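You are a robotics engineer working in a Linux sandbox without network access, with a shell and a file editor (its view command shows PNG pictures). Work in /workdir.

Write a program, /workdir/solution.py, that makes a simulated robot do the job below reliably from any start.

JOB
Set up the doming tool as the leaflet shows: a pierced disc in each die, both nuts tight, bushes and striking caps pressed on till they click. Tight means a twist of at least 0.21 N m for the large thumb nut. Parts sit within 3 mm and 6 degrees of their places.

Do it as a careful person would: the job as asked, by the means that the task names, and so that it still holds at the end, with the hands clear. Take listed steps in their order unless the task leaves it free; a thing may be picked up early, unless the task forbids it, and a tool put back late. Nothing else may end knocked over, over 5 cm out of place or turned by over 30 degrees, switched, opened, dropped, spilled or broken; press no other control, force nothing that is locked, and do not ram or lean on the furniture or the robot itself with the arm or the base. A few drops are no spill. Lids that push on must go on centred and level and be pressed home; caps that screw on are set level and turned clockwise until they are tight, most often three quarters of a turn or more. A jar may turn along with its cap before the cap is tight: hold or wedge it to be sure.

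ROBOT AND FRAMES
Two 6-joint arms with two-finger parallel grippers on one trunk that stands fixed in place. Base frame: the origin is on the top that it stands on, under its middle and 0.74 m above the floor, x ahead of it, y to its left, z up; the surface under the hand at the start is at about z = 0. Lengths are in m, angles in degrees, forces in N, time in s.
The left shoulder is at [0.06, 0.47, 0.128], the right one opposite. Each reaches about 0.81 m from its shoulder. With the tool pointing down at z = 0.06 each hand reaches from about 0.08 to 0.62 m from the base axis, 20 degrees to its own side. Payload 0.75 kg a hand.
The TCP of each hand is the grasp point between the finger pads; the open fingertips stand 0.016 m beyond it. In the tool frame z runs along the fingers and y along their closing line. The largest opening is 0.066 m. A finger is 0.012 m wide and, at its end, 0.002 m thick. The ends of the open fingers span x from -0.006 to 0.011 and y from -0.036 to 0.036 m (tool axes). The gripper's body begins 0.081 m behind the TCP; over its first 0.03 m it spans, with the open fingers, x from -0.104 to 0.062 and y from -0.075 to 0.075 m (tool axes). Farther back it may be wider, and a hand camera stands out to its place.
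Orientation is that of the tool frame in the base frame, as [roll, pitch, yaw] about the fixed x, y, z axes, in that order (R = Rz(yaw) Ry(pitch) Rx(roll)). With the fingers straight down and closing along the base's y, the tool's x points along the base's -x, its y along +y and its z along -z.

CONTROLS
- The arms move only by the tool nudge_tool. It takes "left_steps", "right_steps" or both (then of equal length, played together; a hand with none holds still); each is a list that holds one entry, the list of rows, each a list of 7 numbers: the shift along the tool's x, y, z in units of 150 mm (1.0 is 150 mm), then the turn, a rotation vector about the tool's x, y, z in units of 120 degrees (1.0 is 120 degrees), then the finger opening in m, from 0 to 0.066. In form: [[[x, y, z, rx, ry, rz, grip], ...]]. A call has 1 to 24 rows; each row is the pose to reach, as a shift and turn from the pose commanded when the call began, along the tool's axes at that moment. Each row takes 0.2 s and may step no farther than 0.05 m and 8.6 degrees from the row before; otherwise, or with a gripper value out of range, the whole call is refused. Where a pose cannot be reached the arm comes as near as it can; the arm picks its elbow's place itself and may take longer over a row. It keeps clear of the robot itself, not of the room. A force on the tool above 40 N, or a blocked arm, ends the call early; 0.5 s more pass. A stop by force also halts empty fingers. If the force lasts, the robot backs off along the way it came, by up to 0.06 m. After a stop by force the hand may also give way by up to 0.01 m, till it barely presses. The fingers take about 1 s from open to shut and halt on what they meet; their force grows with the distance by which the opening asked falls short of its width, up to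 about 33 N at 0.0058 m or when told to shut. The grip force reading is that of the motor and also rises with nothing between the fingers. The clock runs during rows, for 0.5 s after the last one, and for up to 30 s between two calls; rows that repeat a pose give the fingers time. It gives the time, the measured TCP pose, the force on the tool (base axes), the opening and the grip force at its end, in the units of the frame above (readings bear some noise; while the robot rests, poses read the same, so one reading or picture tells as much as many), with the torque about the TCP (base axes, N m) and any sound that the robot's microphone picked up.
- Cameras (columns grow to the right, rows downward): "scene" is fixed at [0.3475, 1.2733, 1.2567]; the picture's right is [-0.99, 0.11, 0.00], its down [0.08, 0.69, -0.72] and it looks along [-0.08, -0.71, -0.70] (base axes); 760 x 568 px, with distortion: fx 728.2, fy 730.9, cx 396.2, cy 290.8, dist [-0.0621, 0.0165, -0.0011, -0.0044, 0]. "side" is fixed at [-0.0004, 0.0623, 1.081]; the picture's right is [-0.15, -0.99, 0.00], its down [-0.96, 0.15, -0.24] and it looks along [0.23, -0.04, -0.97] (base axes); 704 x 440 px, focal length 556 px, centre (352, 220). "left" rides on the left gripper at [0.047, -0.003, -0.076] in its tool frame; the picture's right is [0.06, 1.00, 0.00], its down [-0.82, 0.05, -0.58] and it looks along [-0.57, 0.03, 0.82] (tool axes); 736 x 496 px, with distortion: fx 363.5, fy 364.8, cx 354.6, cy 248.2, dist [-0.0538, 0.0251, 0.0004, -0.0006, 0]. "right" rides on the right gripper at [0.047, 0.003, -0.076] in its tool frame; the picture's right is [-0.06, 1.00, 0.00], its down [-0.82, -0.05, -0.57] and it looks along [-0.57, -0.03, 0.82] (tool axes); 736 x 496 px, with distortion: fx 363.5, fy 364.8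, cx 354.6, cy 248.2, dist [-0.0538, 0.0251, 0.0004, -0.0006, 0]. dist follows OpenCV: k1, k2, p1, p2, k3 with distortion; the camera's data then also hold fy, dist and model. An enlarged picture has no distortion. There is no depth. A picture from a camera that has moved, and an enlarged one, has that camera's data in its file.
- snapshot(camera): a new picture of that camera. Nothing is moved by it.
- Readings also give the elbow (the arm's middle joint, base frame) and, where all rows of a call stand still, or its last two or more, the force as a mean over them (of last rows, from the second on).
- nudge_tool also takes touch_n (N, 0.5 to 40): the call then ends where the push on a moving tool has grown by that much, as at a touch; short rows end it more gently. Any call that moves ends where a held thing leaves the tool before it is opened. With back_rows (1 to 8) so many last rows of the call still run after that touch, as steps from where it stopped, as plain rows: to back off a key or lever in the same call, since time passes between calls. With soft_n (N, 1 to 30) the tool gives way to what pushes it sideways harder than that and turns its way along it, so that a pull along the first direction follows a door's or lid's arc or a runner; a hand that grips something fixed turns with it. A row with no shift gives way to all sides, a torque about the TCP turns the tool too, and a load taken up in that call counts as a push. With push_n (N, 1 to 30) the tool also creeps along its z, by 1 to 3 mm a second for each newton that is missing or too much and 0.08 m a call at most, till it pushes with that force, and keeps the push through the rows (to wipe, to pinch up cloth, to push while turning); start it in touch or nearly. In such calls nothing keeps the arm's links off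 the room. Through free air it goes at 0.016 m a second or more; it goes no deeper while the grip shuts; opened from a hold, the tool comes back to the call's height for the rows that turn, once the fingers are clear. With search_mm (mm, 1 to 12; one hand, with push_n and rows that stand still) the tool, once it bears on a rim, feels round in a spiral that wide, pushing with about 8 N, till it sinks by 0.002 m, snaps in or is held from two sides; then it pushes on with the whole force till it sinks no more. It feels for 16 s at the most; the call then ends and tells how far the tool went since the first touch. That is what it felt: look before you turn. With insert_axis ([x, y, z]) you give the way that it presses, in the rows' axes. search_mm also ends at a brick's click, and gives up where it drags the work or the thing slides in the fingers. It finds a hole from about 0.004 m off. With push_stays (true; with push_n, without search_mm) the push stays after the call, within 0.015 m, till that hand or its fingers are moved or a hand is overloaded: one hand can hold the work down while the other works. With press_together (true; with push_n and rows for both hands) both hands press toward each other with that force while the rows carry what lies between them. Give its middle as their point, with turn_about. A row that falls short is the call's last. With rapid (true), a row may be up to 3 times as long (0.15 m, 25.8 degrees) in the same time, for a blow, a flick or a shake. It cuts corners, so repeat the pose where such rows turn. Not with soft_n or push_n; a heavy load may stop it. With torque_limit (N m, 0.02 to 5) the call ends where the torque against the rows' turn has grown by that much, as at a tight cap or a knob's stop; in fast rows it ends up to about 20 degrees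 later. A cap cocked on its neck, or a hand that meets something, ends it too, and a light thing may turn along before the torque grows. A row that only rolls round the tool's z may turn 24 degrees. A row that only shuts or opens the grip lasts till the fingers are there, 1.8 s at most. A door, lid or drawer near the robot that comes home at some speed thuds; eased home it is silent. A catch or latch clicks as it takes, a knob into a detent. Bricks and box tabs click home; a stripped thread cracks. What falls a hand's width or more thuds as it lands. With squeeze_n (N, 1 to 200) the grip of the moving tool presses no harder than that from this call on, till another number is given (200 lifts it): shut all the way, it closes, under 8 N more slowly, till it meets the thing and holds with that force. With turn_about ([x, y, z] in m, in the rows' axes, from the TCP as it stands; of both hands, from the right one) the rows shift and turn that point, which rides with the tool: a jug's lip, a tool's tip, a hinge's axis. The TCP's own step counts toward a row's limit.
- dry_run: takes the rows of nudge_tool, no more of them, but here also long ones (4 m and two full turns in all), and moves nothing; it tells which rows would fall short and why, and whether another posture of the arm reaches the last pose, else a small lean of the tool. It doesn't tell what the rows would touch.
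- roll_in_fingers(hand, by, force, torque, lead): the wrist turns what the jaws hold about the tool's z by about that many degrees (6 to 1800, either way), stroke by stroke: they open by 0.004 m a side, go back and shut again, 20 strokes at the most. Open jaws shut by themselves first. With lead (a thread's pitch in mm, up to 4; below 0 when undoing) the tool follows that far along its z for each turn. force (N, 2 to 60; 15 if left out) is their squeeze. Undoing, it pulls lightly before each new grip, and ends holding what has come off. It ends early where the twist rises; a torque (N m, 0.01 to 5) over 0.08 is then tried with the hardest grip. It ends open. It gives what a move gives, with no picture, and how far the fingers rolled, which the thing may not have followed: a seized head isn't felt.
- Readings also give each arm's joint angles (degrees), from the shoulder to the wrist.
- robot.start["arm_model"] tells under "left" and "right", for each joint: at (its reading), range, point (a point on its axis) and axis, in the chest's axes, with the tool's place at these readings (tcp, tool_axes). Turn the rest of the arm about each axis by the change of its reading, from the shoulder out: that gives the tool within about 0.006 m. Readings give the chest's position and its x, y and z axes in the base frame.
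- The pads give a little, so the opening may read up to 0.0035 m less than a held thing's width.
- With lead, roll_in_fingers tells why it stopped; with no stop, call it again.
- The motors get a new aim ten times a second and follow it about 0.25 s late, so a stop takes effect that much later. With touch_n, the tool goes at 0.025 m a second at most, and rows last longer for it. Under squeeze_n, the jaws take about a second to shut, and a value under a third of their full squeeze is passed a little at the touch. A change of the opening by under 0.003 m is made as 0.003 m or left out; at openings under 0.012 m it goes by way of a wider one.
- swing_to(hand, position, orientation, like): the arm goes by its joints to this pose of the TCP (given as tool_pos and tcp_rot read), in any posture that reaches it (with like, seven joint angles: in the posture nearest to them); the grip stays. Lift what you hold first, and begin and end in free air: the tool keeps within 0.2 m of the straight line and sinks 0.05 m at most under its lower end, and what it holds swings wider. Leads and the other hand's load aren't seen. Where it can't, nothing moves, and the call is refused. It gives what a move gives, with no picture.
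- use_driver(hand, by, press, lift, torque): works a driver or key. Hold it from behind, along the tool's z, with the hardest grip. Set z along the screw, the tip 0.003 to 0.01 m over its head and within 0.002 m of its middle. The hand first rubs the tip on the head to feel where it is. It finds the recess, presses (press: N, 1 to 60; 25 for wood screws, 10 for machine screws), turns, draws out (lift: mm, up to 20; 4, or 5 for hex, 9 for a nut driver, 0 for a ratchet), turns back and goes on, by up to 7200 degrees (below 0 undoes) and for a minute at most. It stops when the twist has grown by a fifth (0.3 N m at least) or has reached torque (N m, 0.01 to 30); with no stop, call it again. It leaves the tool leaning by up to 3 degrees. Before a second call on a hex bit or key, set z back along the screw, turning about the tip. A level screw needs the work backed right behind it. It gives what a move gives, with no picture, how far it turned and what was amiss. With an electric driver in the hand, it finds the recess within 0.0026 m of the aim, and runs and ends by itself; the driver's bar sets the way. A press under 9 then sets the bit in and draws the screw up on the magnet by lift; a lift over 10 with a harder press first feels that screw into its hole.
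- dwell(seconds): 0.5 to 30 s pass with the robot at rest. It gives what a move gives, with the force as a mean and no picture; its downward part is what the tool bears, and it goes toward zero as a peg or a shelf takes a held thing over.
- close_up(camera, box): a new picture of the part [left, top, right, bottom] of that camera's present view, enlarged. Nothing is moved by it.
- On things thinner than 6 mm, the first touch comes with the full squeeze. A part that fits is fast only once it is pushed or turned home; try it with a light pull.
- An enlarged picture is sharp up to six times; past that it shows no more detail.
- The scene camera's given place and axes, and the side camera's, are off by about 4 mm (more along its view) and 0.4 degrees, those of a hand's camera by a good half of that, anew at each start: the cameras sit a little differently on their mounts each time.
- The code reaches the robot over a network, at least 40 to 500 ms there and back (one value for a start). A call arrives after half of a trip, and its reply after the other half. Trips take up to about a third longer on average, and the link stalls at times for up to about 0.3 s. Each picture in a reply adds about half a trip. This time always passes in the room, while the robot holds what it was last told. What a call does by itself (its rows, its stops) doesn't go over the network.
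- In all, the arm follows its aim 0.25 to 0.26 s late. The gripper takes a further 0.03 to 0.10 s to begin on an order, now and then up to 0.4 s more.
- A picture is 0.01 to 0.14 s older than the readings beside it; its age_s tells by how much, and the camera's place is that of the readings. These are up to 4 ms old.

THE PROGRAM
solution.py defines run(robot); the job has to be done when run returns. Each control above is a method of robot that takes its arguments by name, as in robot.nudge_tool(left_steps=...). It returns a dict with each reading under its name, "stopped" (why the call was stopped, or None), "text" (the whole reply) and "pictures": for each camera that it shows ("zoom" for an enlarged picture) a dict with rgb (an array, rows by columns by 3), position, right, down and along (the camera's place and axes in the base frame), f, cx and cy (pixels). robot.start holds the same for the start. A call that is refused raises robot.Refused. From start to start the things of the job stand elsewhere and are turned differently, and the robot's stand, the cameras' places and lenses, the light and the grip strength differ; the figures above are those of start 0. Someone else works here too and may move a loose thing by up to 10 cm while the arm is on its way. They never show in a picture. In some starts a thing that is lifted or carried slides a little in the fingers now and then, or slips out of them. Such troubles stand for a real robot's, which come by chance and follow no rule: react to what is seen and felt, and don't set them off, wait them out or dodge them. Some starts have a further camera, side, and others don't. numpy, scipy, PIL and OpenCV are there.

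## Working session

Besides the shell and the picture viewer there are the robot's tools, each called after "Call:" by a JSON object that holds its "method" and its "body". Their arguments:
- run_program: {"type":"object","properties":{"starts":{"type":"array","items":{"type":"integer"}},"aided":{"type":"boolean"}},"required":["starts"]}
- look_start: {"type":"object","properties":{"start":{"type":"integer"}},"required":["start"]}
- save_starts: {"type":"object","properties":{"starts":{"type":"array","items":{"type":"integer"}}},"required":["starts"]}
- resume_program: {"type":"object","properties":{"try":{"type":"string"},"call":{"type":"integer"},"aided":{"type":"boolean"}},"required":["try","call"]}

Start 0 reads:
t: 0.0
left_tool_pos: [0.2992, 0.1899, 0.2812]
left_tcp_rot: [179.1, -0.8, 179.9]
left_ft_force: [0.5, 0.1, -0.2]
left_torque: [-0.01, -0.04, 0.01]
left_opening: 0.0659
left_finger_force: 0.2
left_joint angles: [49.5, 3.6, 0.0, 75.5, 0.1, 102.2, 49.4]
left_elbow: [0.111, 0.4112, 0.424]
right_tool_pos: [0.3473, -0.0544, 0.2392]
right_tcp_rot: [-179.0, -0.8, -179.4]
right_ft_force: [0.5, 1.1, 1.5]
right_torque: [-0.06, 0.04, 0.01]
right_opening: 0.0659
right_finger_force: 0.1
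right_joint angles: [55.3, 37.7, 0.0, 30.8, 0.1, 112.8, 54.7]
right_elbow: [0.1911, -0.2799, 0.3291]
chest position: [-0.0002, 0.0001, 0.1281]
chest axes: [[1.0, 0.0004, 0.0], [-0.0004, 1.0, 0.0], [0.0, 0.0, 1.0]]
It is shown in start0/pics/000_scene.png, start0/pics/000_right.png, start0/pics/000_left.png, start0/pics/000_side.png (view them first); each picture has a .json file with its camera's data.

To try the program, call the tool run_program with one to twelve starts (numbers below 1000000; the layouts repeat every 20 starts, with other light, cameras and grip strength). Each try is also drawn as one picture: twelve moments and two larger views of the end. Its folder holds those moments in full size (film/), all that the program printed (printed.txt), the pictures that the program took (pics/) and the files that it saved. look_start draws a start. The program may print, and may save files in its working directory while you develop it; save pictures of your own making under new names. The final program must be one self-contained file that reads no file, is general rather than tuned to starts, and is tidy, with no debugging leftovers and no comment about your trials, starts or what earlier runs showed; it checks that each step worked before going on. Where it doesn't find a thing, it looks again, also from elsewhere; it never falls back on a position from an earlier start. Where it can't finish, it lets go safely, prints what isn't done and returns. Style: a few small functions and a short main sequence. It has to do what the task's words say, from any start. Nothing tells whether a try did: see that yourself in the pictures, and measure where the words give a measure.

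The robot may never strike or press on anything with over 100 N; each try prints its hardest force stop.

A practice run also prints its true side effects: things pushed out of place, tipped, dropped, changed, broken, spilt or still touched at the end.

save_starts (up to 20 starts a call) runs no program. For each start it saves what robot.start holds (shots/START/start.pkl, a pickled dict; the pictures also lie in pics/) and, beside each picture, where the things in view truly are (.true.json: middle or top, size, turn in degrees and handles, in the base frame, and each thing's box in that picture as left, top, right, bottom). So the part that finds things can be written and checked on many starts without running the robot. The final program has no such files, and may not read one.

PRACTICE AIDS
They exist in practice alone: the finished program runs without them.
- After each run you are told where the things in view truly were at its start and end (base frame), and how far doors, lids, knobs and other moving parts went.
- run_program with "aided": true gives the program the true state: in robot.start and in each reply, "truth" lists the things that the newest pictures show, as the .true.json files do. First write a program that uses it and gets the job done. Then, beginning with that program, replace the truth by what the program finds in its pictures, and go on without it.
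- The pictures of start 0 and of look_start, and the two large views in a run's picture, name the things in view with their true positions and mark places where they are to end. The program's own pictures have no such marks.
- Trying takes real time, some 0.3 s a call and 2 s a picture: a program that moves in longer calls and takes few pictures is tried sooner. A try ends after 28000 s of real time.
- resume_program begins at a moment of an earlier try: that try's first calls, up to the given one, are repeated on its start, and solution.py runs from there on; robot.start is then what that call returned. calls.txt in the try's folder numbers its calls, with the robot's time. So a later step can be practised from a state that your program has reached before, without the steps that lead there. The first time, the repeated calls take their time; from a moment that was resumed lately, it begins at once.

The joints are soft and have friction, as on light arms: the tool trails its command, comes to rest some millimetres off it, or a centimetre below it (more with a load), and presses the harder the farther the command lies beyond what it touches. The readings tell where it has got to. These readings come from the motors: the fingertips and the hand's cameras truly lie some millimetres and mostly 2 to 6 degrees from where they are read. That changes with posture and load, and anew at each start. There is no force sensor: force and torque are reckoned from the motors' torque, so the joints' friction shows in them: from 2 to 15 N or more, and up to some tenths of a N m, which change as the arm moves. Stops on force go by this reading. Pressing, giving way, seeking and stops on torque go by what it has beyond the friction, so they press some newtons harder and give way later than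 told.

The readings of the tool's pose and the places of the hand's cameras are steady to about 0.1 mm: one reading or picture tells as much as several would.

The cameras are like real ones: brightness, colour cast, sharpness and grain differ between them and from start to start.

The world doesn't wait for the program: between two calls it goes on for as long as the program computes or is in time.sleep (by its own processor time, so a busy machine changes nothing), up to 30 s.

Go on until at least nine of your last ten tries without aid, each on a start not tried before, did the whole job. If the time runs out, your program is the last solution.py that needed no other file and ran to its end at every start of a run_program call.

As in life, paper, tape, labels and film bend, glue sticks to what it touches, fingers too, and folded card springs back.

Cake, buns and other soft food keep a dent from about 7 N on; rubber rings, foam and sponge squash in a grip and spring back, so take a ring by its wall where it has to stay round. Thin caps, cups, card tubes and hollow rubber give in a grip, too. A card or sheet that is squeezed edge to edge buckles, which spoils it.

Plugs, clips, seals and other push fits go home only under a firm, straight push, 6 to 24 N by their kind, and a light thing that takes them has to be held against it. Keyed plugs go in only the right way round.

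```bash
cd /workdir; ls -laR . | head -50; cat start0/pics/*.json; nproc; python3 -c "import cv2, scipy, numpy; print(cv2.__version__, scipy.__version__, numpy.__version__)"
```

```text
.:
total 16
drwxr-xr-x  4 agent agent 4096 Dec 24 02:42 .
drwxr-xr-x 22 root  root  4096 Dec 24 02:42 ..
drwxr-xr-x  2 agent agent 4096 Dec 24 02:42 pics
drwxr-xr-x  3 agent agent 4096 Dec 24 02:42 start0

./pics:
total 8
drwxr-xr-x 2 agent agent 4096 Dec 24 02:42 .
drwxr-xr-x 4 agent agent 4096 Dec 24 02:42 ..

./start0:
total 12
drwxr-xr-x 3 agent agent 4096 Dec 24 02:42 .
drwxr-xr-x 4 agent agent 4096 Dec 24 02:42 ..
drwxr-xr-x 2 agent agent 4096 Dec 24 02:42 pics

./start0/pics:
total 1980
drwxr-xr-x 2 agent agent   4096 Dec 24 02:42 .
drwxr-xr-x 3 agent agent   4096 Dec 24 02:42 ..
-rw-r--r-- 1 agent agent    276 Jan  1  1970 000_left.json
-rw-r--r-- 1 agent agent 550510 Jan  1  1970 000_left.png
-rw-r--r-- 1 agent agent    278 Jan  1  1970 000_right.json
-rw-r--r-- 1 agent agent 514144 Jan  1  1970 000_right.png
-rw-r--r-- 1 agent agent    277 Jan  1  1970 000_scene.json
-rw-r--r-- 1 agent agent 499811 Jan  1  1970 000_scene.png
-rw-r--r-- 1 agent agent    199 Jan  1  1970 000_side.json
-rw-r--r-- 1 agent agent 427403 Jan  1  1970 000_side.png
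{"position": [0.2527, 0.1858, 0.3569], "right": [-0.0581, 0.9982, 0.0155], "down": [0.8235, 0.0392, 0.566], "along": [0.5644, 0.0456, -0.8243], "f": 363.5, "cx": 354.6, "cy": 248.2, "fy": 364.8, "dist": [-0.0538, 0.0251, 0.0004, -0.0006, 0], "model": "radial", "age_s": 0.033}{"position": [0.3014, -0.0498, 0.315], "right": [0.0488, 0.9986, -0.0188], "down": [0.8242, -0.0297, 0.5655], "along": [0.5642, -0.043, -0.8245], "f": 363.5, "cx": 354.6, "cy": 248.2, "fy": 364.8, "dist": [-0.0538, 0.0251, 0.0004, -0.0006, 0], "model": "radial", "age_s": 0.048}{"position": [0.3475, 1.2733, 1.2567], "right": [-0.9941, 0.1086, 0.0], "down": [0.0755, 0.6915, -0.7184], "along": [-0.078, -0.7141, -0.6957], "f": 728.2, "cx": 396.2, "cy": 290.8, "fy": 730.9, "dist": [-0.0621, 0.0165, -0.0011, -0.0044, 0], "model": "radial", "age_s": 0.045}{"position": [-0.0004, 0.0623, 1.081], "right": [-0.1499, -0.9887, 0.0], "down": [-0.9607, 0.1457, -0.2365], "along": [0.2338, -0.0355, -0.9716], "f": 556.0, "cx": 352.0, "cy": 220.0, "age_s": 0.037}2
4.12.0 1.16.1 2.3.5
```

View /workdir/start0/pics/000_scene.png

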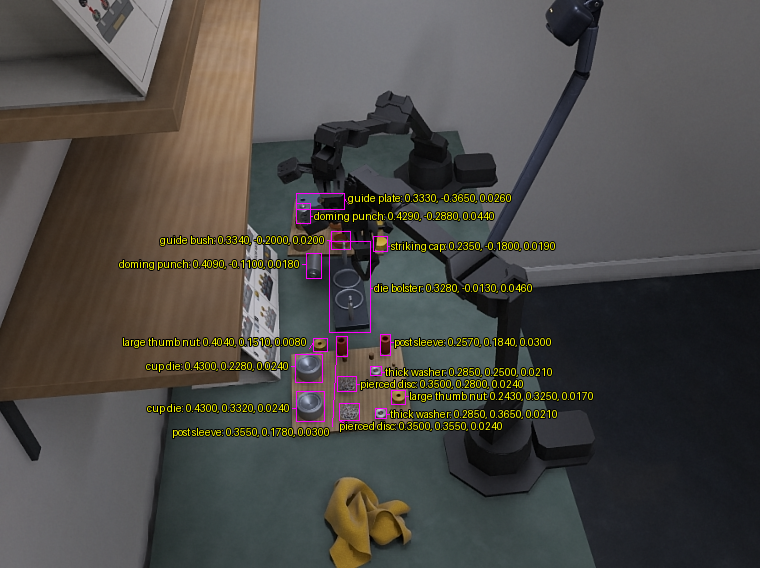

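View /workdir/start0/pics/000_right.png

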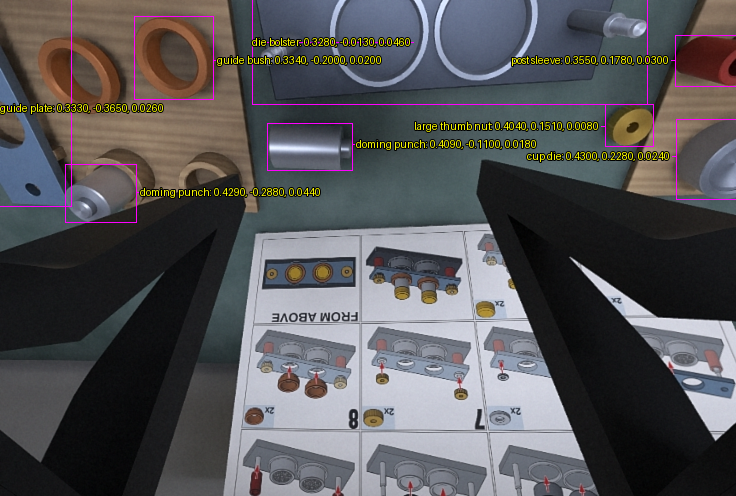

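View /workdir/start0/pics/000_left.png

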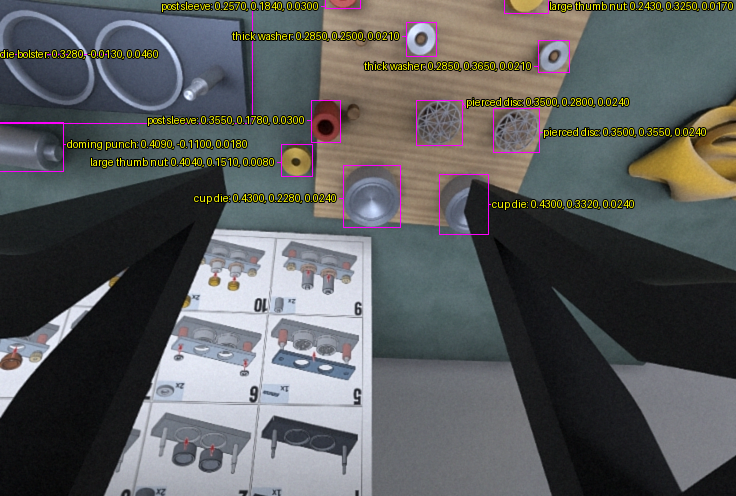

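View /workdir/start0/pics/000_side.png

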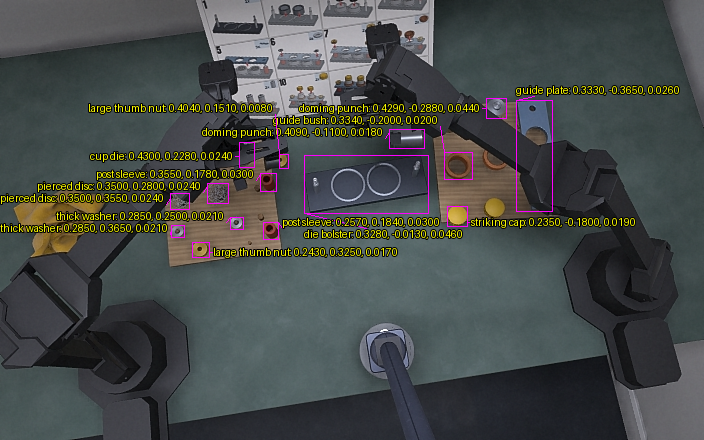

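Call:
{"method": "save_starts", "body": {"starts": [0,1,2,3,4,5,6,7,8,9,10,11,12,13,14,15,16,17,18,19]}}

```text
shots/0: start.pkl, pics/000_scene.true.json, pics/000_right.true.json, pics/000_left.true.json, pics/000_side.true.json
shots/1: start.pkl, pics/000_scene.true.json, pics/000_right.true.json, pics/000_left.true.json, pics/000_side.true.json
shots/2: start.pkl, pics/000_scene.true.json, pics/000_right.true.json, pics/000_left.true.json, pics/000_side.true.json
shots/3: start.pkl, pics/000_scene.true.json, pics/000_right.true.json, pics/000_left.true.json, pics/000_side.true.json
shots/4: start.pkl, pics/000_scene.true.json, pics/000_right.true.json, pics/000_left.true.json, pics/000_side.true.json
shots/5: start.pkl, pics/000_scene.true.json, pics/000_right.true.json, pics/000_left.true.json, pics/000_side.true.json
shots/6: start.pkl, pics/000_scene.true.json, pics/000_right.true.json, pics/000_left.true.json, pics/000_side.true.json
shots/7: start.pkl, pics/000_scene.true.json, pics/000_right.true.json, pics/000_left.true.json, pics/000_side.true.json
shots/8: start.pkl, pics/000_scene.true.json, pics/000_right.true.json, pics/000_left.true.json, pics/000_side.true.json
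shots/9: start.pkl, pics/000_scene.true.json, pics/000_right.true.json, pics/000_left.true.json, pics/000_side.true.json
shots/10: start.pkl, pics/000_scene.true.json, pics/000_right.true.json, pics/000_left.true.json, pics/000_side.true.json
shots/11: start.pkl, pics/000_scene.true.json, pics/000_right.true.json, pics/000_left.true.json, pics/000_side.true.json
shots/12: start.pkl, pics/000_scene.true.json, pics/000_right.true.json, pics/000_left.true.json, pics/000_side.true.json
shots/13: start.pkl, pics/000_scene.true.json, pics/000_right.true.json, pics/000_left.true.json, pics/000_side.true.json
shots/14: start.pkl, pics/000_scene.true.json, pics/000_right.true.json, pics/000_left.true.json, pics/000_side.true.json
shots/15: start.pkl, pics/000_scene.true.json, pics/000_right.true.json, pics/000_left.true.json, pics/000_side.true.json
shots/16: start.pkl, pics/000_scene.true.json, pics/000_right.true.json, pics/000_left.true.json, pics/000_side.true.json
shots/17: start.pkl, pics/000_scene.true.json, pics/000_right.true.json, pics/000_left.true.json, pics/000_side.true.json
shots/18: start.pkl, pics/000_scene.true.json, pics/000_right.true.json, pics/000_left.true.json, pics/000_side.true.json
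shots/19: start.pkl, pics/000_scene.true.json, pics/000_right.true.json, pics/000_left.true.json, pics/000_side.true.json
```

```bash
cd /workdir; ls shots/0 shots/0/pics; python3 -c "
import pickle,json
s=pickle.load(open('shots/0/start.pkl','rb'))
for k,v in s.items():
    if k=='pictures':
        for c,p in v.items(): print(c,{a:(b if a!='rgb' else b.shape) for a,b in p.items()})
    else: print(k,repr(v)[:3000])
"; python3 -c "
import json
for c in ['scene']:
    d=json.load(open('/workdir/shots/0/pics/000_%s.true.json'%c))
    print(type(d))
    for t in (d if isinstance(d,list) else d.items()): print(t)
"
```

```text
shots/0:
pics
start.pkl

shots/0/pics:
000_left.json
000_left.png
000_left.true.json
000_right.json
000_right.png
000_right.true.json
000_scene.json
000_scene.png
000_scene.true.json
000_side.json
000_side.png
000_side.true.json
stopped None
text 't: 0.0\nleft_tool_pos: [0.2992, 0.1899, 0.2812]\nleft_tcp_rot: [179.1, -0.8, 179.9]\nleft_ft_force: [0.5, 0.1, -0.2]\nleft_torque: [-0.01, -0.04, 0.01]\nleft_opening: 0.0659\nleft_finger_force: 0.2\nleft_joint angles: [49.5, 3.6, 0.0, 75.5, 0.1, 102.2, 49.4]\nleft_elbow: [0.111, 0.4112, 0.424]\nright_tool_pos: [0.3473, -0.0544, 0.2392]\nright_tcp_rot: [-179.0, -0.8, -179.4]\nright_ft_force: [0.5, 1.1, 1.5]\nright_torque: [-0.06, 0.04, 0.01]\nright_opening: 0.0659\nright_finger_force: 0.1\nright_joint angles: [55.3, 37.7, 0.0, 30.8, 0.1, 112.8, 54.7]\nright_elbow: [0.1911, -0.2799, 0.3291]\nchest position: [-0.0002, 0.0001, 0.1281]\nchest axes: [[1.0, 0.0004, 0.0], [-0.0004, 1.0, 0.0], [0.0, 0.0, 1.0]]'
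t 0.0
left_tool_pos [0.2992, 0.1899, 0.2812]
left_tcp_rot [179.1, -0.8, 179.9]
left_ft_force [0.5, 0.1, -0.2]
left_torque [-0.01, -0.04, 0.01]
left_opening 0.0659
left_finger_force 0.2
left_joint angles [49.5, 3.6, 0.0, 75.5, 0.1, 102.2, 49.4]
left_elbow [0.111, 0.4112, 0.424]
right_tool_pos [0.3473, -0.0544, 0.2392]
right_tcp_rot [-179.0, -0.8, -179.4]
right_ft_force [0.5, 1.1, 1.5]
right_torque [-0.06, 0.04, 0.01]
right_opening 0.0659
right_finger_force 0.1
right_joint angles [55.3, 37.7, 0.0, 30.8, 0.1, 112.8, 54.7]
right_elbow [0.1911, -0.2799, 0.3291]
chest position [-0.0002, 0.0001, 0.1281]
chest axes [[1.0, 0.0004, 0.0], [-0.0004, 1.0, 0.0], [0.0, 0.0, 1.0]]
scene {'position': array([0.3475, 1.2733, 1.2567]), 'right': array([-0.9941,  0.1086,  0.    ]), 'down': array([ 0.0755,  0.6915, -0.7184]), 'along': array([-0.078 , -0.7141, -0.6957]), 'f': 728.2, 'cx': 396.2, 'cy': 290.8, 'fy': 730.9, 'dist': array([-0.0621,  0.0165, -0.0011, -0.0044,  0.    ]), 'model': 'radial', 'age_s': 0.045, 'rgb': (568, 760, 3)}
right {'position': array([ 0.3014, -0.0498,  0.315 ]), 'right': array([ 0.0488,  0.9986, -0.0188]), 'down': array([ 0.8242, -0.0297,  0.5655]), 'along': array([ 0.5642, -0.043 , -0.8245]), 'f': 363.5, 'cx': 354.6, 'cy': 248.2, 'fy': 364.8, 'dist': array([-0.0538,  0.0251,  0.0004, -0.0006,  0.    ]), 'model': 'radial', 'age_s': 0.048, 'rgb': (496, 736, 3)}
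left {'position': array([0.2527, 0.1858, 0.3569]), 'right': array([-0.0581,  0.9982,  0.0155]), 'down': array([0.8235, 0.0392, 0.566 ]), 'along': array([ 0.5644,  0.0456, -0.8243]), 'f': 363.5, 'cx': 354.6, 'cy': 248.2, 'fy': 364.8, 'dist': array([-0.0538,  0.0251,  0.0004, -0.0006,  0.    ]), 'model': 'radial', 'age_s': 0.033, 'rgb': (496, 736, 3)}
side {'position': array([-4.000e-04,  6.230e-02,  1.081e+00]), 'right': array([-0.1499, -0.9887,  0.    ]), 'down': array([-0.9607,  0.1457, -0.2365]), 'along': array([ 0.2338, -0.0355, -0.9716]), 'f': 556.0, 'cx': 352.0, 'cy': 220.0, 'age_s': 0.037, 'rgb': (440, 704, 3)}
arm_model {'left': {'at': [49.53, 3.57, 0.0, 75.47, 0.07, 102.17, 49.37], 'range': [[-175.0, 175.0], [-104.0, 70.0], [0.0, 0.0], [2.0, 178.0], [-175.0, 175.0], [-105.0, 126.0], [-175.0, 175.0]], 'point': [[0.06, 0.47, -0.048], [0.06, 0.47, 0.0], [0.06, 0.47, 0.0], [0.1107, 0.4106, 0.2957], [0.2382, 0.2612, 0.3338], [0.3019, 0.1865, 0.3528], [0.3004, 0.1881, 0.2481]], 'axis': [[0.0, 0.0, -1.0], [0.7607, 0.6491, 0.0], [0.0, 0.0, 0.0], [0.7607, 0.6491, 0.0], [-0.6373, 0.7468, -0.1901], [0.7609, 0.6489, -0.0012], [0.0146, -0.0152, 0.9998]], 'slides': [False, False, False, False, False, False, False], 'tcp': [0.299, 0.1896, 0.1531], 'tool_axes': [[-0.9999, 0.0021, 0.0138], [0.0023, 0.9999, 0.0152], [-0.0138, 0.0152, -0.9998]]}, 'right': {'at': [55.32, 37.73, 0.0, 30.8, 0.12, 112.8, 54.73], 'range': [[-175.0, 175.0], [-104.0, 70.0], [0.0, 0.0], [2.0, 178.0], [-175.0, 175.0], [-105.0, 126.0], [-175.0, 175.0]], 'point': [[0.06, -0.47, -0.048], [0.06, -0.47, 0.0], [0.06, -0.47, 0.0], [0.1912, -0.2803, 0.2009], [0.2971, -0.1272, 0.2741], [0.3501, -0.0507, 0.3107], [0.3485, -0.0526, 0.206]], 'axis': [[0.0, 0.0, 1.0], [-0.8224, 0.5689, 0.0], [0.0, 0.0, 0.0], [-0.8224, 0.5689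, 0.0], [0.5294, 0.7653, 0.3661], [-0.8228, 0.5683, 0.0019], [-0.0147, -0.0179, -0.9997]], 'slides': [False, False, False, False, False, False, False], 'tcp': [0.3472, -0.0543, 0.111], 'tool_axes': [[-0.9998, -0.0103, 0.0141], [-0.0106, 0.9998, -0.0178], [-0.0139, -0.0179, -0.9997]]}}
<class 'dict'>
('time_s', 0.0)
('things', [{'name': 'die bolster', 'centre': [0.328, -0.013, 0.046], 'size': [0.24, 0.08, 0.091], 'yaw': -89.0, 'tilt': 0, 'foot_top_z': [0.0, 0.091], 'box': [329, 241, 370, 332]}, {'name': 'guide plate', 'centre': [0.333, -0.365, 0.026], 'size': [0.228, 0.058, 0.01], 'yaw': -5.0, 'tilt': 0, 'foot_top_z': [0.021, 0.031], 'box': [296, 193, 344, 209]}, {'name': 'cup die', 'centre': [0.43, 0.332, 0.024], 'size': [0.056, 0.056, 0.03], 'yaw': -90.0, 'tilt': 0, 'foot_top_z': [0.009, 0.039], 'box': [296, 391, 324, 421]}, {'name': 'pierced disc', 'centre': [0.35, 0.355, 0.024], 'size': [0.041, 0.041, 0.001], 'yaw': -90.0, 'tilt': 0, 'foot_top_z': [0.023, 0.024], 'box': [339, 403, 359, 420]}, {'name': 'post sleeve', 'centre': [0.355, 0.178, 0.03], 'size': [0.023, 0.024, 0.042], 'yaw': 39.0, 'tilt': 0, 'foot_top_z': [0.009, 0.051], 'box': [336, 336, 347, 356]}, {'name': 'thick washer', 'centre': [0.285, 0.365, 0.021], 'size': [0.023, 0.024, 0.004], 'yaw': -90.0, 'tilt': 0, 'foot_top_z': [0.019, 0.023], 'box': [375, 408, 386, 418]}, {'name': 'doming punch', 'centre': [0.409, -0.11, 0.018], 'size': [0.036, 0.036, 0.07], 'yaw': 175.0, 'tilt': 90, 'foot_top_z': [-0.004, 0.04], 'box': [306, 253, 321, 278]}, {'name': 'cup die', 'centre': [0.43, 0.228, 0.024], 'size': [0.056, 0.056, 0.03], 'yaw': -90.0, 'tilt': 0, 'foot_top_z': [0.009, 0.039], 'box': [295, 354, 322, 382]}, {'name': 'pierced disc', 'centre': [0.35, 0.28, 0.024], 'size': [0.041, 0.041, 0.001], 'yaw': -90.0, 'tilt':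 0, 'foot_top_z': [0.023, 0.024], 'box': [337, 376, 356, 391]}, {'name': 'post sleeve', 'centre': [0.257, 0.184, 0.03], 'size': [0.023, 0.024, 0.042], 'yaw': 41.0, 'tilt': 0, 'foot_top_z': [0.009, 0.051], 'box': [380, 334, 390, 355]}, {'name': 'thick washer', 'centre': [0.285, 0.25, 0.021], 'size': [0.023, 0.024, 0.004], 'yaw': -90.0, 'tilt': 0, 'foot_top_z': [0.019, 0.023], 'box': [370, 366, 381, 375]}, {'name': 'doming punch', 'centre': [0.429, -0.288, 0.044], 'size': [0.036, 0.036, 0.07], 'yaw': -95.0, 'tilt': 0, 'foot_top_z': [0.009, 0.079], 'box': [296, 203, 310, 223]}, {'name': 'large thumb nut', 'centre': [0.243, 0.325, 0.017], 'size': [0.029, 0.029, 0.015], 'yaw': -90.0, 'tilt': 0, 'foot_top_z': [0.009, 0.024], 'box': [391, 390, 405, 404]}, {'name': 'guide bush', 'centre': [0.334, -0.2, 0.02], 'size': [0.051, 0.051, 0.022], 'yaw': -140.0, 'tilt': 0, 'foot_top_z': [0.009, 0.031], 'box': [331, 231, 350, 249]}, {'name': 'striking cap', 'centre': [0.235, -0.18, 0.019], 'size': [0.038, 0.038, 0.019], 'yaw': 144.0, 'tilt': 0, 'foot_top_z': [0.009, 0.028], 'box': [373, 236, 387, 251]}, {'name': 'large thumb nut', 'centre': [0.404, 0.151, 0.008], 'size': [0.029, 0.029, 0.015], 'yaw': 11.0, 'tilt': 0, 'foot_top_z': [0.0, 0.015], 'box': [313, 338, 327, 351]}])
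```

```bash
cd /workdir; cat > truth.py <<'E'
import json,glob,pickle
def things(s):
    out=[]
    for f in glob.glob(f'/workdir/shots/{s}/pics/000_*.true.json'):
        d=json.load(open(f))
        for t in d['things']:
            if not any(o['name']==t['name'] and o['centre']==t['centre'] for o in out): out.append(t)
    return sorted(out,key=lambda t:(t['name'],t['centre'][1]))
if __name__=='__main__':
    for s in range(20):
        st=pickle.load(open(f'shots/{s}/start.pkl','rb'))
        print('==',s,list(st['pictures']),st['pictures']['scene']['position'],st['pictures'].get('side',{}).get('position'), 'sh',st['arm_model']['left']['point'][1])
        L={}
        for t in things(s):
            L.setdefault(t['name'],[]).append('(%d,%d,%d%s%s)'%(*[round(1000*c) for c in t['centre']],' y%d'%t['yaw'] if t['name'] in('die bolster','guide plate') or t['tilt'] else '',' T%d'%t['tilt'] if t['tilt'] else ''))
        print('  '+'; '.join(k.split()[-1]+''.join(v) for k,v in L.items()))
E
python3 truth.py; python3 - <<'E'
import sys; sys.path.insert(0,'/workdir')
from truth import things
S={}
for s in range(20):
    for t in things(s): S.setdefault(t['name'],set()).add(tuple(t['size']))
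for k,v in S.items(): print(k,v)
E
```

```text
== 0 ['scene', 'right', 'left', 'side'] [0.3475 1.2733 1.2567] [-4.000e-04  6.230e-02  1.081e+00] sh [0.06, 0.47, 0.0]
  die(430,228,24)(430,332,24); bolster(328,-13,46 y-89); punch(429,-288,44)(409,-110,18 y175 T90); bush(334,-200,20); plate(333,-365,26 y-5); nut(404,151,8)(243,325,17); disc(350,280,24)(350,355,24); sleeve(355,178,30)(257,184,30); cap(235,-180,19); washer(285,250,21)(285,365,21)
== 1 ['scene', 'right', 'left', 'side'] [-0.2162  0.3358  0.8725] [-0.5891  0.6883  1.4196] sh [0.06, 0.47, 0.0]
  die(415,80,24)(430,232,24); bolster(322,-90,46 y-94); punch(433,-370,44)(433,-285,44); bush(314,-251,20); plate(345,-455,26 y0); nut(236,181,17)(243,225,17); disc(350,180,24)(350,255,24); sleeve(193,31,11 y-179 T90)(232,273,30); cap(219,-251,16 y-40 T23); washer(285,150,21)(285,265,21)
== 2 ['scene', 'right', 'left', 'side'] [-0.1258 -0.5972  0.8638] [-0.2485 -0.1731  1.3518] sh [0.06, 0.47, 0.0]
  die(436,110,24)(423,229,24); bolster(274,-98,46 y40); punch(424,-368,44)(431,-284,44); bush(344,-276,20); plate(330,-446,26 y-5); nut(226,106,17)(237,211,17); disc(346,172,24)(342,247,24); sleeve(308,87,30)(281,186,30); cap(259,-269,19); washer(283,138,21)(276,253,21)
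== 3 ['scene', 'right', 'left', 'side'] [-0.0275 -0.7714  0.8382] [-0.0919  0.466   0.8166] sh [0.06, 0.47, 0.0]
  die(381,111,24)(379,201,24); bolster(239,-123,46 y-161); punch(383,-420,44)(383,-335,44); bush(250,-291,18 y51 T20); plate(295,-505,26 y0); nut(185,132,17)(190,175,17); disc(297,131,24)(297,206,24); sleeve(336,-16,11 y-179 T90)(179,25,30); cap(164,-345,17 y-147 T27); washer(233,100,21)(232,215,21)
== 4 ['scene', 'right', 'left', 'side'] [-0.2391 -0.6967  1.2211] [0.0401 0.3403 0.9386] sh [0.06, 0.47, 0.0]
  die(422,73,24)(434,207,24); bolster(282,-135,46 y-166); punch(408,-385,44)(440,-242,18 y-1 T90); bush(327,-314,20); plate(345,-505,26 y0); nut(224,41,17)(271,171,17); disc(345,129,24)(349,204,24); sleeve(356,43,30)(220,115,30); cap(260,-335,19); washer(278,103,21)(285,218,21)
== 5 ['scene', 'right', 'left', 'side'] [-0.1305 -0.5306  0.9115] [0.4202 1.0572 1.4798] sh [0.06, 0.47, 0.0]
  die(380,278,24)(380,382,24); bolster(229,28,46 y7); punch(370,-234,44)(379,-81,35); bush(313,-160,20); plate(280,-317,26 y-1); nut(199,231,17)(221,341,17); disc(300,330,24)(300,405,24); sleeve(310,201,21)(300,252,30); cap(208,-166,19); washer(235,300,21)(235,415,21)
== 6 ['scene', 'right', 'left', 'side'] [-0.1844 -0.6233  0.8152] [-0.0125 -0.0125  1.0782] sh [0.06, 0.47, 0.0]
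  die(430,128,24)(427,264,24); bolster(293,-103,46 y154); punch(417,-364,44)(422,-279,44); bush(343,-266,20); plate(324,-444,26 y-3); nut(307,89,17)(272,194,17); disc(350,180,24)(350,255,24); sleeve(211,40,11 y-179 T90)(222,174,30); cap(240,-250,19); washer(285,150,21)(285,265,21)
== 7 ['scene', 'right', 'left', 'side'] [-0.0422 -0.578   0.9045] [-0.2427  0.5506  0.7385] sh [0.06, 0.47, 0.0]
  die(435,143,24)(423,322,24); bolster(288,-39,46 y-91); punch(433,-320,44)(425,-134,18 y3 T90); bush(348,-217,20); plate(345,-405,26 y0); nut(243,275,17)(228,327,17); disc(350,230,24)(350,305,24); sleeve(298,99,20 y-36 T59)(224,223,30); cap(263,-205,19); washer(285,200,21)(285,315,21)
== 8 ['scene', 'right', 'left', 'side'] [-0.0972  0.4302  0.8968] [0.3835 0.7544 1.1634] sh [0.06, 0.47, 0.0]
  die(430,178,24)(437,258,24); bolster(322,-38,46 y-13); punch(433,-320,44)(432,-143,18 y-177 T90); bush(345,-185,16 y-93 T16); plate(345,-405,26 y0); nut(372,108,9 y15 T19)(224,147,17); disc(350,230,24)(350,305,24); sleeve(289,124,30)(278,275,30); cap(246,-242,19); washer(285,200,21)(285,315,21)
== 9 ['scene', 'right', 'left', 'side'] [-0.2945 -0.5613  0.8062] [-0.378   1.1458  1.2884] sh [0.06, 0.47, 0.0]
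  die(380,278,24)(380,382,24); bolster(240,47,46 y34); punch(371,-231,44)(381,-146,44); bush(303,-107,20); plate(274,-305,26 y-7); nut(281,277,17)(204,351,17); disc(300,330,24)(300,405,24); sleeve(149,203,11 y-43 T90)(382,204,21); cap(198,-117,19); washer(235,300,21)(235,415,21)
== 10 ['scene', 'right', 'left', 'side'] [-0.2608  0.4221  0.7095] [-0.028  -0.6987  0.8889] sh [0.06, 0.47, 0.0]
  die(421,38,24)(433,154,24); bolster(300,-140,46 y-90); punch(433,-420,44)(433,-335,44); bush(312,-349,20); plate(345,-505,26 y0); nut(243,80,17)(224,201,17); disc(350,130,24)(350,205,24); sleeve(262,29,30)(287,143,30); cap(221,-286,15 y-150 T17); washer(285,100,21)(285,215,21)
== 11 ['scene', 'right', 'left', 'side'] [-0.2272  0.4699  0.7832] [ 0.4622 -0.7289  0.8368] sh [0.06, 0.47, 0.0]
  die(430,128,24)(425,283,24); bolster(270,-89,46 y-100); punch(433,-370,44)(443,-191,18 y0 T90); bush(345,-285,20); plate(345,-455,26 y0); nut(243,130,17)(235,248,17); disc(350,180,24)(350,255,24); sleeve(410,43,11 y173 T90)(288,71,30); cap(239,-307,19); washer(285,150,21)(285,265,21)
== 12 ['scene', 'right', 'left', 'side'] [-0.2578  0.5219  0.6821] [-0.7891  1.1394  0.69  ] sh [0.06, 0.47, 0.0]
  die(380,128,24)(381,207,24); bolster(233,-96,46 y-89); punch(384,-380,44)(381,-295,44); bush(303,-275,20); plate(299,-468,26 y2); nut(296,60,9 y-83 T18)(181,199,17); disc(300,180,24)(300,255,24); sleeve(199,40,21 y12 T57)(326,111,30); cap(194,-319,19); washer(235,150,21)(235,265,21)
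== 13 ['scene', 'right', 'left', 'side'] [-0.2023  0.3631  0.808 ] [-0.0195 -0.7146  0.871 ] sh [0.06, 0.47, 0.0]
  die(431,35,24)(415,157,24); bolster(319,-143,46 y34); punch(437,-420,44)(436,-335,44); bush(348,-336,20); plate(351,-506,26 y1); nut(306,2,8)(246,153,17); disc(350,130,24)(350,205,24); sleeve(223,49,30)(420,218,30); cap(263,-338,19); washer(285,100,21)(285,215,21)
== 14 ['scene', 'right', 'left', 'side'] [-0.1684  0.3811  0.8787] [0.2841 0.7373 1.1433] sh [0.06, 0.47, 0.0]
  die(366,104,21 y-107 T13)(368,234,24); bolster(231,6,46 y3); punch(369,-321,44)(383,-147,18 y-5 T90); bush(287,-231,20); plate(276,-400,26 y-4); nut(208,125,17)(270,148,17); disc(300,230,24)(300,305,24); sleeve(360,174,30)(248,250,30); cap(201,-196,19); washer(235,200,21)(235,315,21)
== 15 ['scene', 'right', 'left', 'side'] [-0.2193  0.3778  0.8015] [ 0.0686 -0.2028  1.0848] sh [0.06, 0.47, 0.0]
  die(430,128,24)(430,232,24); bolster(319,-89,46 y32); punch(411,-379,44)(410,-294,44); bush(346,-301,20); plate(325,-466,26 y1); nut(243,130,17)(256,211,17); disc(350,180,24)(350,255,24); sleeve(428,34,11 y-2 T90)(353,125,30); cap(237,-298,19); washer(285,150,21)(285,265,21)
== 16 ['scene', 'right', 'left', 'side'] [-0.1551  0.3676  0.8965] [-0.0497 -0.6408  0.8966] sh [0.06, 0.47, 0.0]
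  die(402,91,24)(430,205,24); bolster(325,-77,46 y-17); punch(423,-381,44)(435,-203,18 y-5 T90); bush(346,-286,20); plate(326,-455,26 y-7); nut(326,60,9 y-91 T18)(437,280,17); disc(350,180,24)(350,255,24); sleeve(247,85,30)(225,181,30); cap(290,-248,19); washer(285,150,21)(285,265,21)
== 17 ['scene', 'right', 'left', 'side'] [-0.4082  0.4738  1.1096] [-0.211  -0.6261  0.8613] sh [0.06, 0.47, 0.0]
  die(430,78,24)(430,182,24); bolster(332,-84,46 y177); punch(417,-425,44)(409,-285,35); bush(323,-347,20); plate(336,-516,26 y5); nut(231,12,12 y77 T41)(231,232,17); disc(350,130,24)(350,205,24); sleeve(351,53,30)(243,160,30); cap(252,-308,16 y-75 T21); washer(285,100,21)(285,215,21)
== 18 ['scene', 'right', 'left', 'side'] [-0.3     0.6314  0.6502] [-0.1607 -0.632   0.8258] sh [0.06, 0.47, 0.0]
  die(374,126,24)(388,341,24 y114 T4); bolster(229,-81,46 y35); punch(383,-320,44)(383,-235,44); bush(295,-235,20); plate(295,-405,26 y0); nut(191,192,17)(192,244,17); disc(301,236,24)(306,311,24); sleeve(257,155,30)(250,256,30); cap(210,-235,19); washer(234,210,21)(241,324,21)
== 19 ['scene', 'right', 'left', 'side'] [0.4352 0.5352 0.868 ] [ 0.052  -0.7026  0.9053] sh [0.06, 0.47, 0.0]
  die(430,128,24)(421,283,24); bolster(300,-48,46 y11); punch(420,-406,44)(418,-238,35); bush(344,-272,18 y24 T24); plate(324,-482,26 y-6); nut(228,94,17)(223,229,17); disc(350,180,24)(350,255,24); sleeve(330,40,11 y-177 T90)(336,115,30); cap(236,-290,19); washer(285,150,21)(285,265,21)
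cup die {(0.056, 0.056, 0.03)}
die bolster {(0.24, 0.08, 0.091)}
doming punch {(0.036, 0.036, 0.07)}
guide bush {(0.051, 0.051, 0.022)}
guide plate {(0.228, 0.058, 0.01)}
large thumb nut {(0.029, 0.029, 0.015)}
pierced disc {(0.041, 0.041, 0.001)}
post sleeve {(0.023, 0.024, 0.042)}
striking cap {(0.038, 0.038, 0.019)}
thick washer {(0.023, 0.024, 0.004)}
```

```bash
cd /workdir; mkdir -p v; python3 - <<'E'
import pickle,cv2,numpy as np
from PIL import Image
def proj(p,P):
    d=np.array(P)-p['position']; z=d@p['along']
    return p['cx']+p['f']*(d@p['right'])/z, p['cy']+p['f']*(d@p['down'])/z
def ortho(p,z=0.02,x0=0.10,x1=0.60,y0=-0.6,y1=0.5,res=0.00125):
    xs=np.arange(x1,x0,-res); ys=np.arange(y1,y0,-res)
    X,Y=np.meshgrid(xs,ys,indexing='ij')
    d=np.stack([X,Y,np.full_like(X,z)],-1)-p['position']
    Z=d@p['along']; a=d@p['right']/Z; b=d@p['down']/Z
    if 'dist' in p:
        k1,k2,p1,p2,_=p['dist']; r=a*a+b*b; k=1+k1*r+k2*r*r
        a,b=a*k+2*p1*a*b+p2*(r+2*a*a),b*k+p1*(r+2*b*b)+2*p2*a*b
    return cv2.remap(p['rgb'],(p['cx']+p['f']*a).astype('f'),(p['cy']+p.get('fy',p['f'])*b).astype('f'),cv2.INTER_CUBIC)
for g in range(2):
    rows=[]
    for s in range(g*4+1,g*4+5):
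        st=pickle.load(open(f'shots/{s}/start.pkl','rb'))
        rows.append(np.hstack([ortho(st['pictures']['scene']),ortho(st['pictures']['side'])]))
    Image.fromarray(np.vstack(rows)).save(f'v/o{g}.png')
E
```

```text
(no output)
```

View /workdir/v/o0.png

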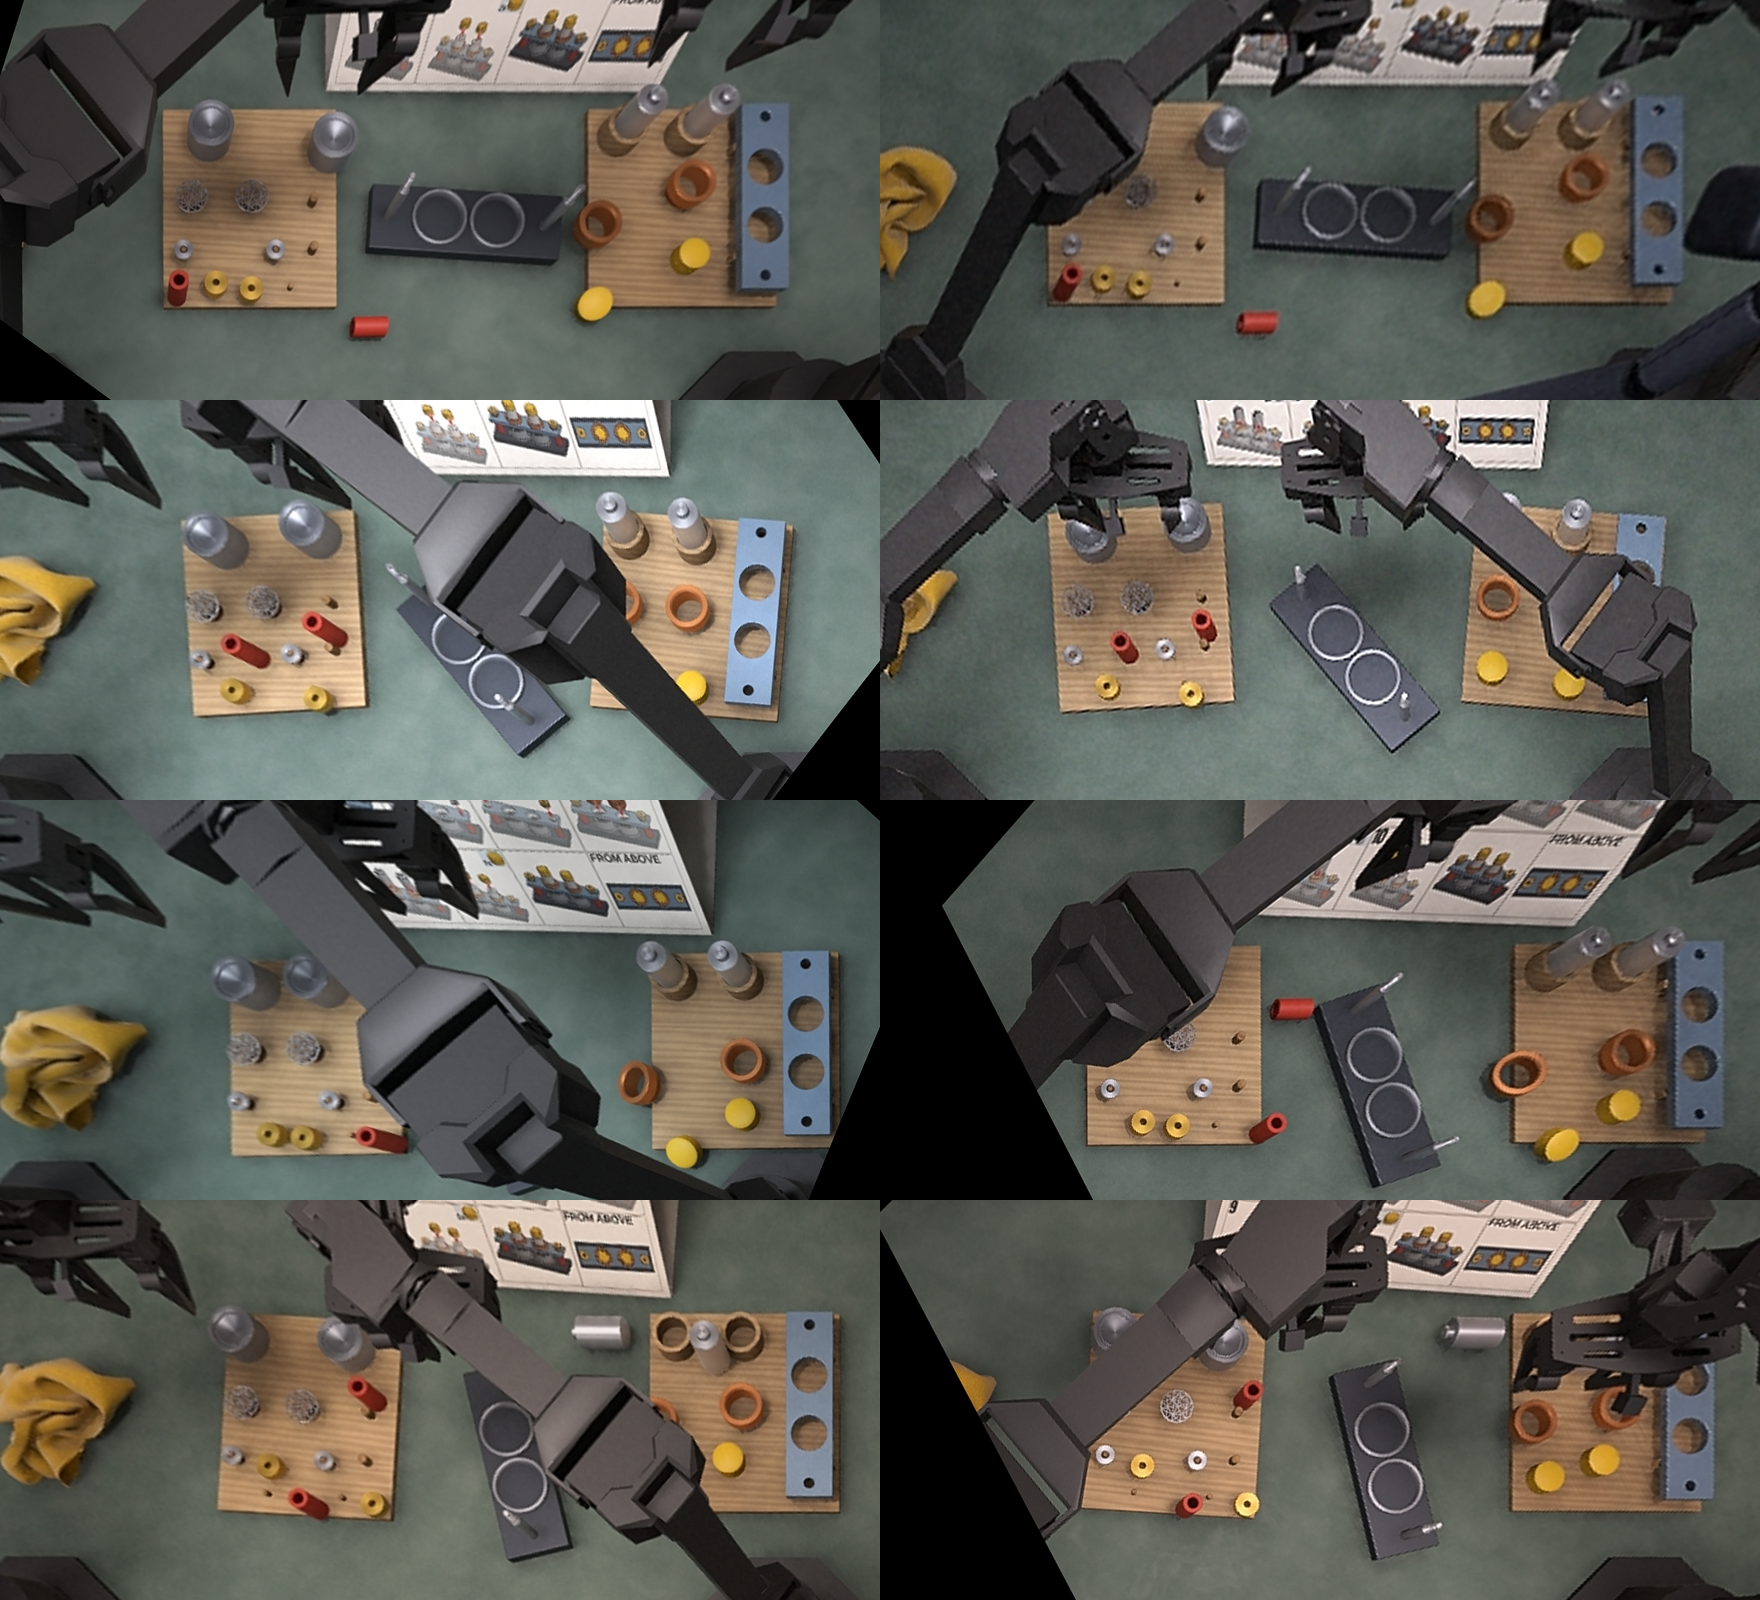

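```bash
cd /workdir; cat > solution.py <<'E'
import numpy as np, pickle
def run(robot):
    print([a for a in dir(robot) if not a.startswith('_')])
    print(robot.start.get('truth'))
    r=robot.nudge_tool(left_steps=[[[0,0.25*(i+1),0,0,0,0,0.066] for i in range(5)]], right_steps=[[[0,-0.3*(i+1),0,0,0,0,0.066] for i in range(5)]])
    print(r['text']); print(r.keys(), list(r['pictures']))
    r=robot.close_up(camera='side',box=[190,0,440,130]); print(r['text'], r.keys()); print({k:v for k,v in r['pictures']['zoom'].items() if k!='rgb'}, r['pictures']['zoom']['rgb'].shape)
    r=robot.close_up(camera='side',box=[295,140,445,230])
    r=robot.close_up(camera='side',box=[150,130,300,270])
    r=robot.close_up(camera='side',box=[420,90,570,240])
    r=robot.snapshot(camera='left'); print(r['text'], r.keys())
    import os; print(os.getcwd(), os.listdir('.'))
E
```

```text
(no output)
```

Call:
{"method": "run_program", "body": {"starts": [0], "aided": true}}

```text
start 0: the program ran to its end; ended at 3 s after 6 calls; force stops 0; side effects: none; picture: runs/002_start0/film.png
truly, at the start (base frame, m): die bolster middle [0.328, -0.013, 0.046], turned -89.0 degrees; guide plate middle [0.333, -0.365, 0.026], turned -5.0 degrees; cup die middle [0.43, 0.332, 0.024], turned -90.0 degrees; pierced disc middle [0.35, 0.355, 0.024], turned -90.0 degrees; post sleeve middle [0.355, 0.178, 0.03], turned 39.0 degrees; thick washer middle [0.285, 0.365, 0.021], turned -90.0 degrees; doming punch middle [0.409, -0.11, 0.018], turned 175.0 degrees; cup die middle [0.43, 0.228, 0.024], turned -90.0 degrees; pierced disc middle [0.35, 0.28, 0.024], turned -90.0 degrees; post sleeve middle [0.257, 0.184, 0.03], turned 41.0 degrees; thick washer middle [0.285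, 0.25, 0.021], turned -90.0 degrees; doming punch middle [0.429, -0.288, 0.044], turned -95.0 degrees; large thumb nut middle [0.243, 0.325, 0.017], turned -90.0 degrees; guide bush middle [0.334, -0.2, 0.02], turned -140.0 degrees; striking cap middle [0.235, -0.18, 0.019], turned 144.0 degrees; large thumb nut middle [0.404, 0.151, 0.008], turned 11.0 degrees
truly, at the end (base frame, m): die bolster middle [0.328, -0.013, 0.046], turned -89.0 degrees; guide plate middle [0.333, -0.365, 0.026], turned -5.0 degrees; cup die middle [0.43, 0.332, 0.024], turned -90.0 degrees; pierced disc middle [0.35, 0.355, 0.024], turned -90.0 degrees; post sleeve middle [0.355, 0.178, 0.03], turned 39.0 degrees; thick washer middle [0.285, 0.365, 0.021], turned -90.0 degrees; doming punch middle [0.409, -0.11, 0.018], turned 175.0 degrees; cup die middle [0.43, 0.228, 0.024], turned -90.0 degrees; pierced disc middle [0.35, 0.28, 0.024], turned -90.0 degrees; post sleeve middle [0.257, 0.184, 0.03], turned 41.0 degrees; thick washer middle [0.285, 0.25, 0.021], turned -90.0 degrees; doming punch middle [0.429, -0.288, 0.044], turned -95.0 degrees; large thumb nut middle [0.243, 0.325, 0.017], turned -90.0 degrees; guide bush middle [0.334, -0.2, 0.02], turned -140.0 degrees; striking cap middle [0.235, -0.18, 0.019], turned 144.0 degrees; large thumb nut middle [0.404, 0.151, 0.008], turned 11.0 degrees
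': [0.036, 0.036, 0.07], 'yaw': -95.0, 'tilt': 0, 'foot_top_z': [0.009, 0.079]}, {'name': 'large thumb nut', 'centre': [0.243, 0.325, 0.017], 'size': [0.029, 0.029, 0.015], 'yaw': -90.0, 'tilt': 0, 'foot_top_z': [0.009, 0.024]}, {'name': 'guide bush', 'centre': [0.334, -0.2, 0.02], 'size': [0.051, 0.051, 0.022], 'yaw': -140.0, 'tilt': 0, 'foot_top_z': [0.009, 0.031]}, {'name': 'striking cap', 'centre': [0.235, -0.18, 0.019], 'size': [0.038, 0.038, 0.019], 'yaw': 144.0, 'tilt': 0, 'foot_top_z': [0.009, 0.028]}, {'name': 'large thumb nut', 'centre': [0.404, 0.151, 0.008], 'size': [0.029, 0.029, 0.015], 'yaw': 11.0, 'tilt': 0, 'foot_top_z': [0.0, 0.015]}]
t: 1.6
left_tool_pos: [0.3019, 0.3749, 0.2826]
left_tcp_rot: [179.7, -0.8, -179.9]
left_ft_force: [5.6, -3.4, 4.6]
left_torque: [-0.13, -0.07, 0.11]
left_opening: 0.0659
left_finger_force: 0.1
left_joint angles: [21.4, -17.4, 0.0, 97.8, 0.1, 100.5, 21.5]
left_elbow: [0.0289, 0.482, 0.4319]
right_tool_pos: [0.348, -0.2781, 0.2425]
right_tcp_rot: [-179.4, -1.2, -179.5]
right_ft_force: [7.9, 5.8, 3.4]
right_torque: [-0.01, 0.13, -0.1]
right_opening: 0.0659
right_finger_force: 0.0
right_joint angles: [33.6, -1.7, 0.0, 89.2, 0.2, 93.8, 33.1]
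right_elbow: [0.102, -0.4418, 0.4299]
left joints allow a turn about the tool's z of: [190.0, -150.0]
right joints allow a turn about the tool's z of: [140.0, -200.0]
chest position: [-0.0002, 0.0001, 0.1281]
chest axes: [[1.0, 0.0, 0.0], [0.0, 1.0, 0.0], [0.0, 0.0, 1.0]]
dict_keys(['stopped', 'text', 't', 'left_tool_pos', 'left_tcp_rot', 'left_ft_force', 'left_torque', 'left_opening', 'left_finger_force', 'left_joint angles', 'left_elbow', 'right_tool_pos', 'right_tcp_rot', 'right_ft_force', 'right_torque', 'right_opening', 'right_finger_force', 'right_joint angles', 'right_elbow', "left joints allow a turn about the tool's z of", "right joints allow a turn about the tool's z of", 'chest position', 'chest axes', 'truth', 'pictures']) []
2.82 times; it has an f, cx and cy of its own dict_keys(['stopped', 'text', '2.82 times; it has an f, cx and cy of its own', 'truth', 'pictures'])
{'position': array([-4.000e-04,  6.230e-02,  1.081e+00]), 'right': array([-0.1499, -0.9887,  0.    ]), 'down': array([-0.9607,  0.1457, -0.2365]), 'along': array([ 0.2338, -0.0355, -0.9716]), 'f': 1565.7, 'cx': 456.2, 'cy': 619.5, 'age_s': 0.032} (440, 704, 3)
taken dict_keys(['stopped', 'text', 'taken', 'truth', 'pictures'])
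/workdir/runs/002_start0 ['.link', 'solution.py', 'printed.txt', 'pics']
```

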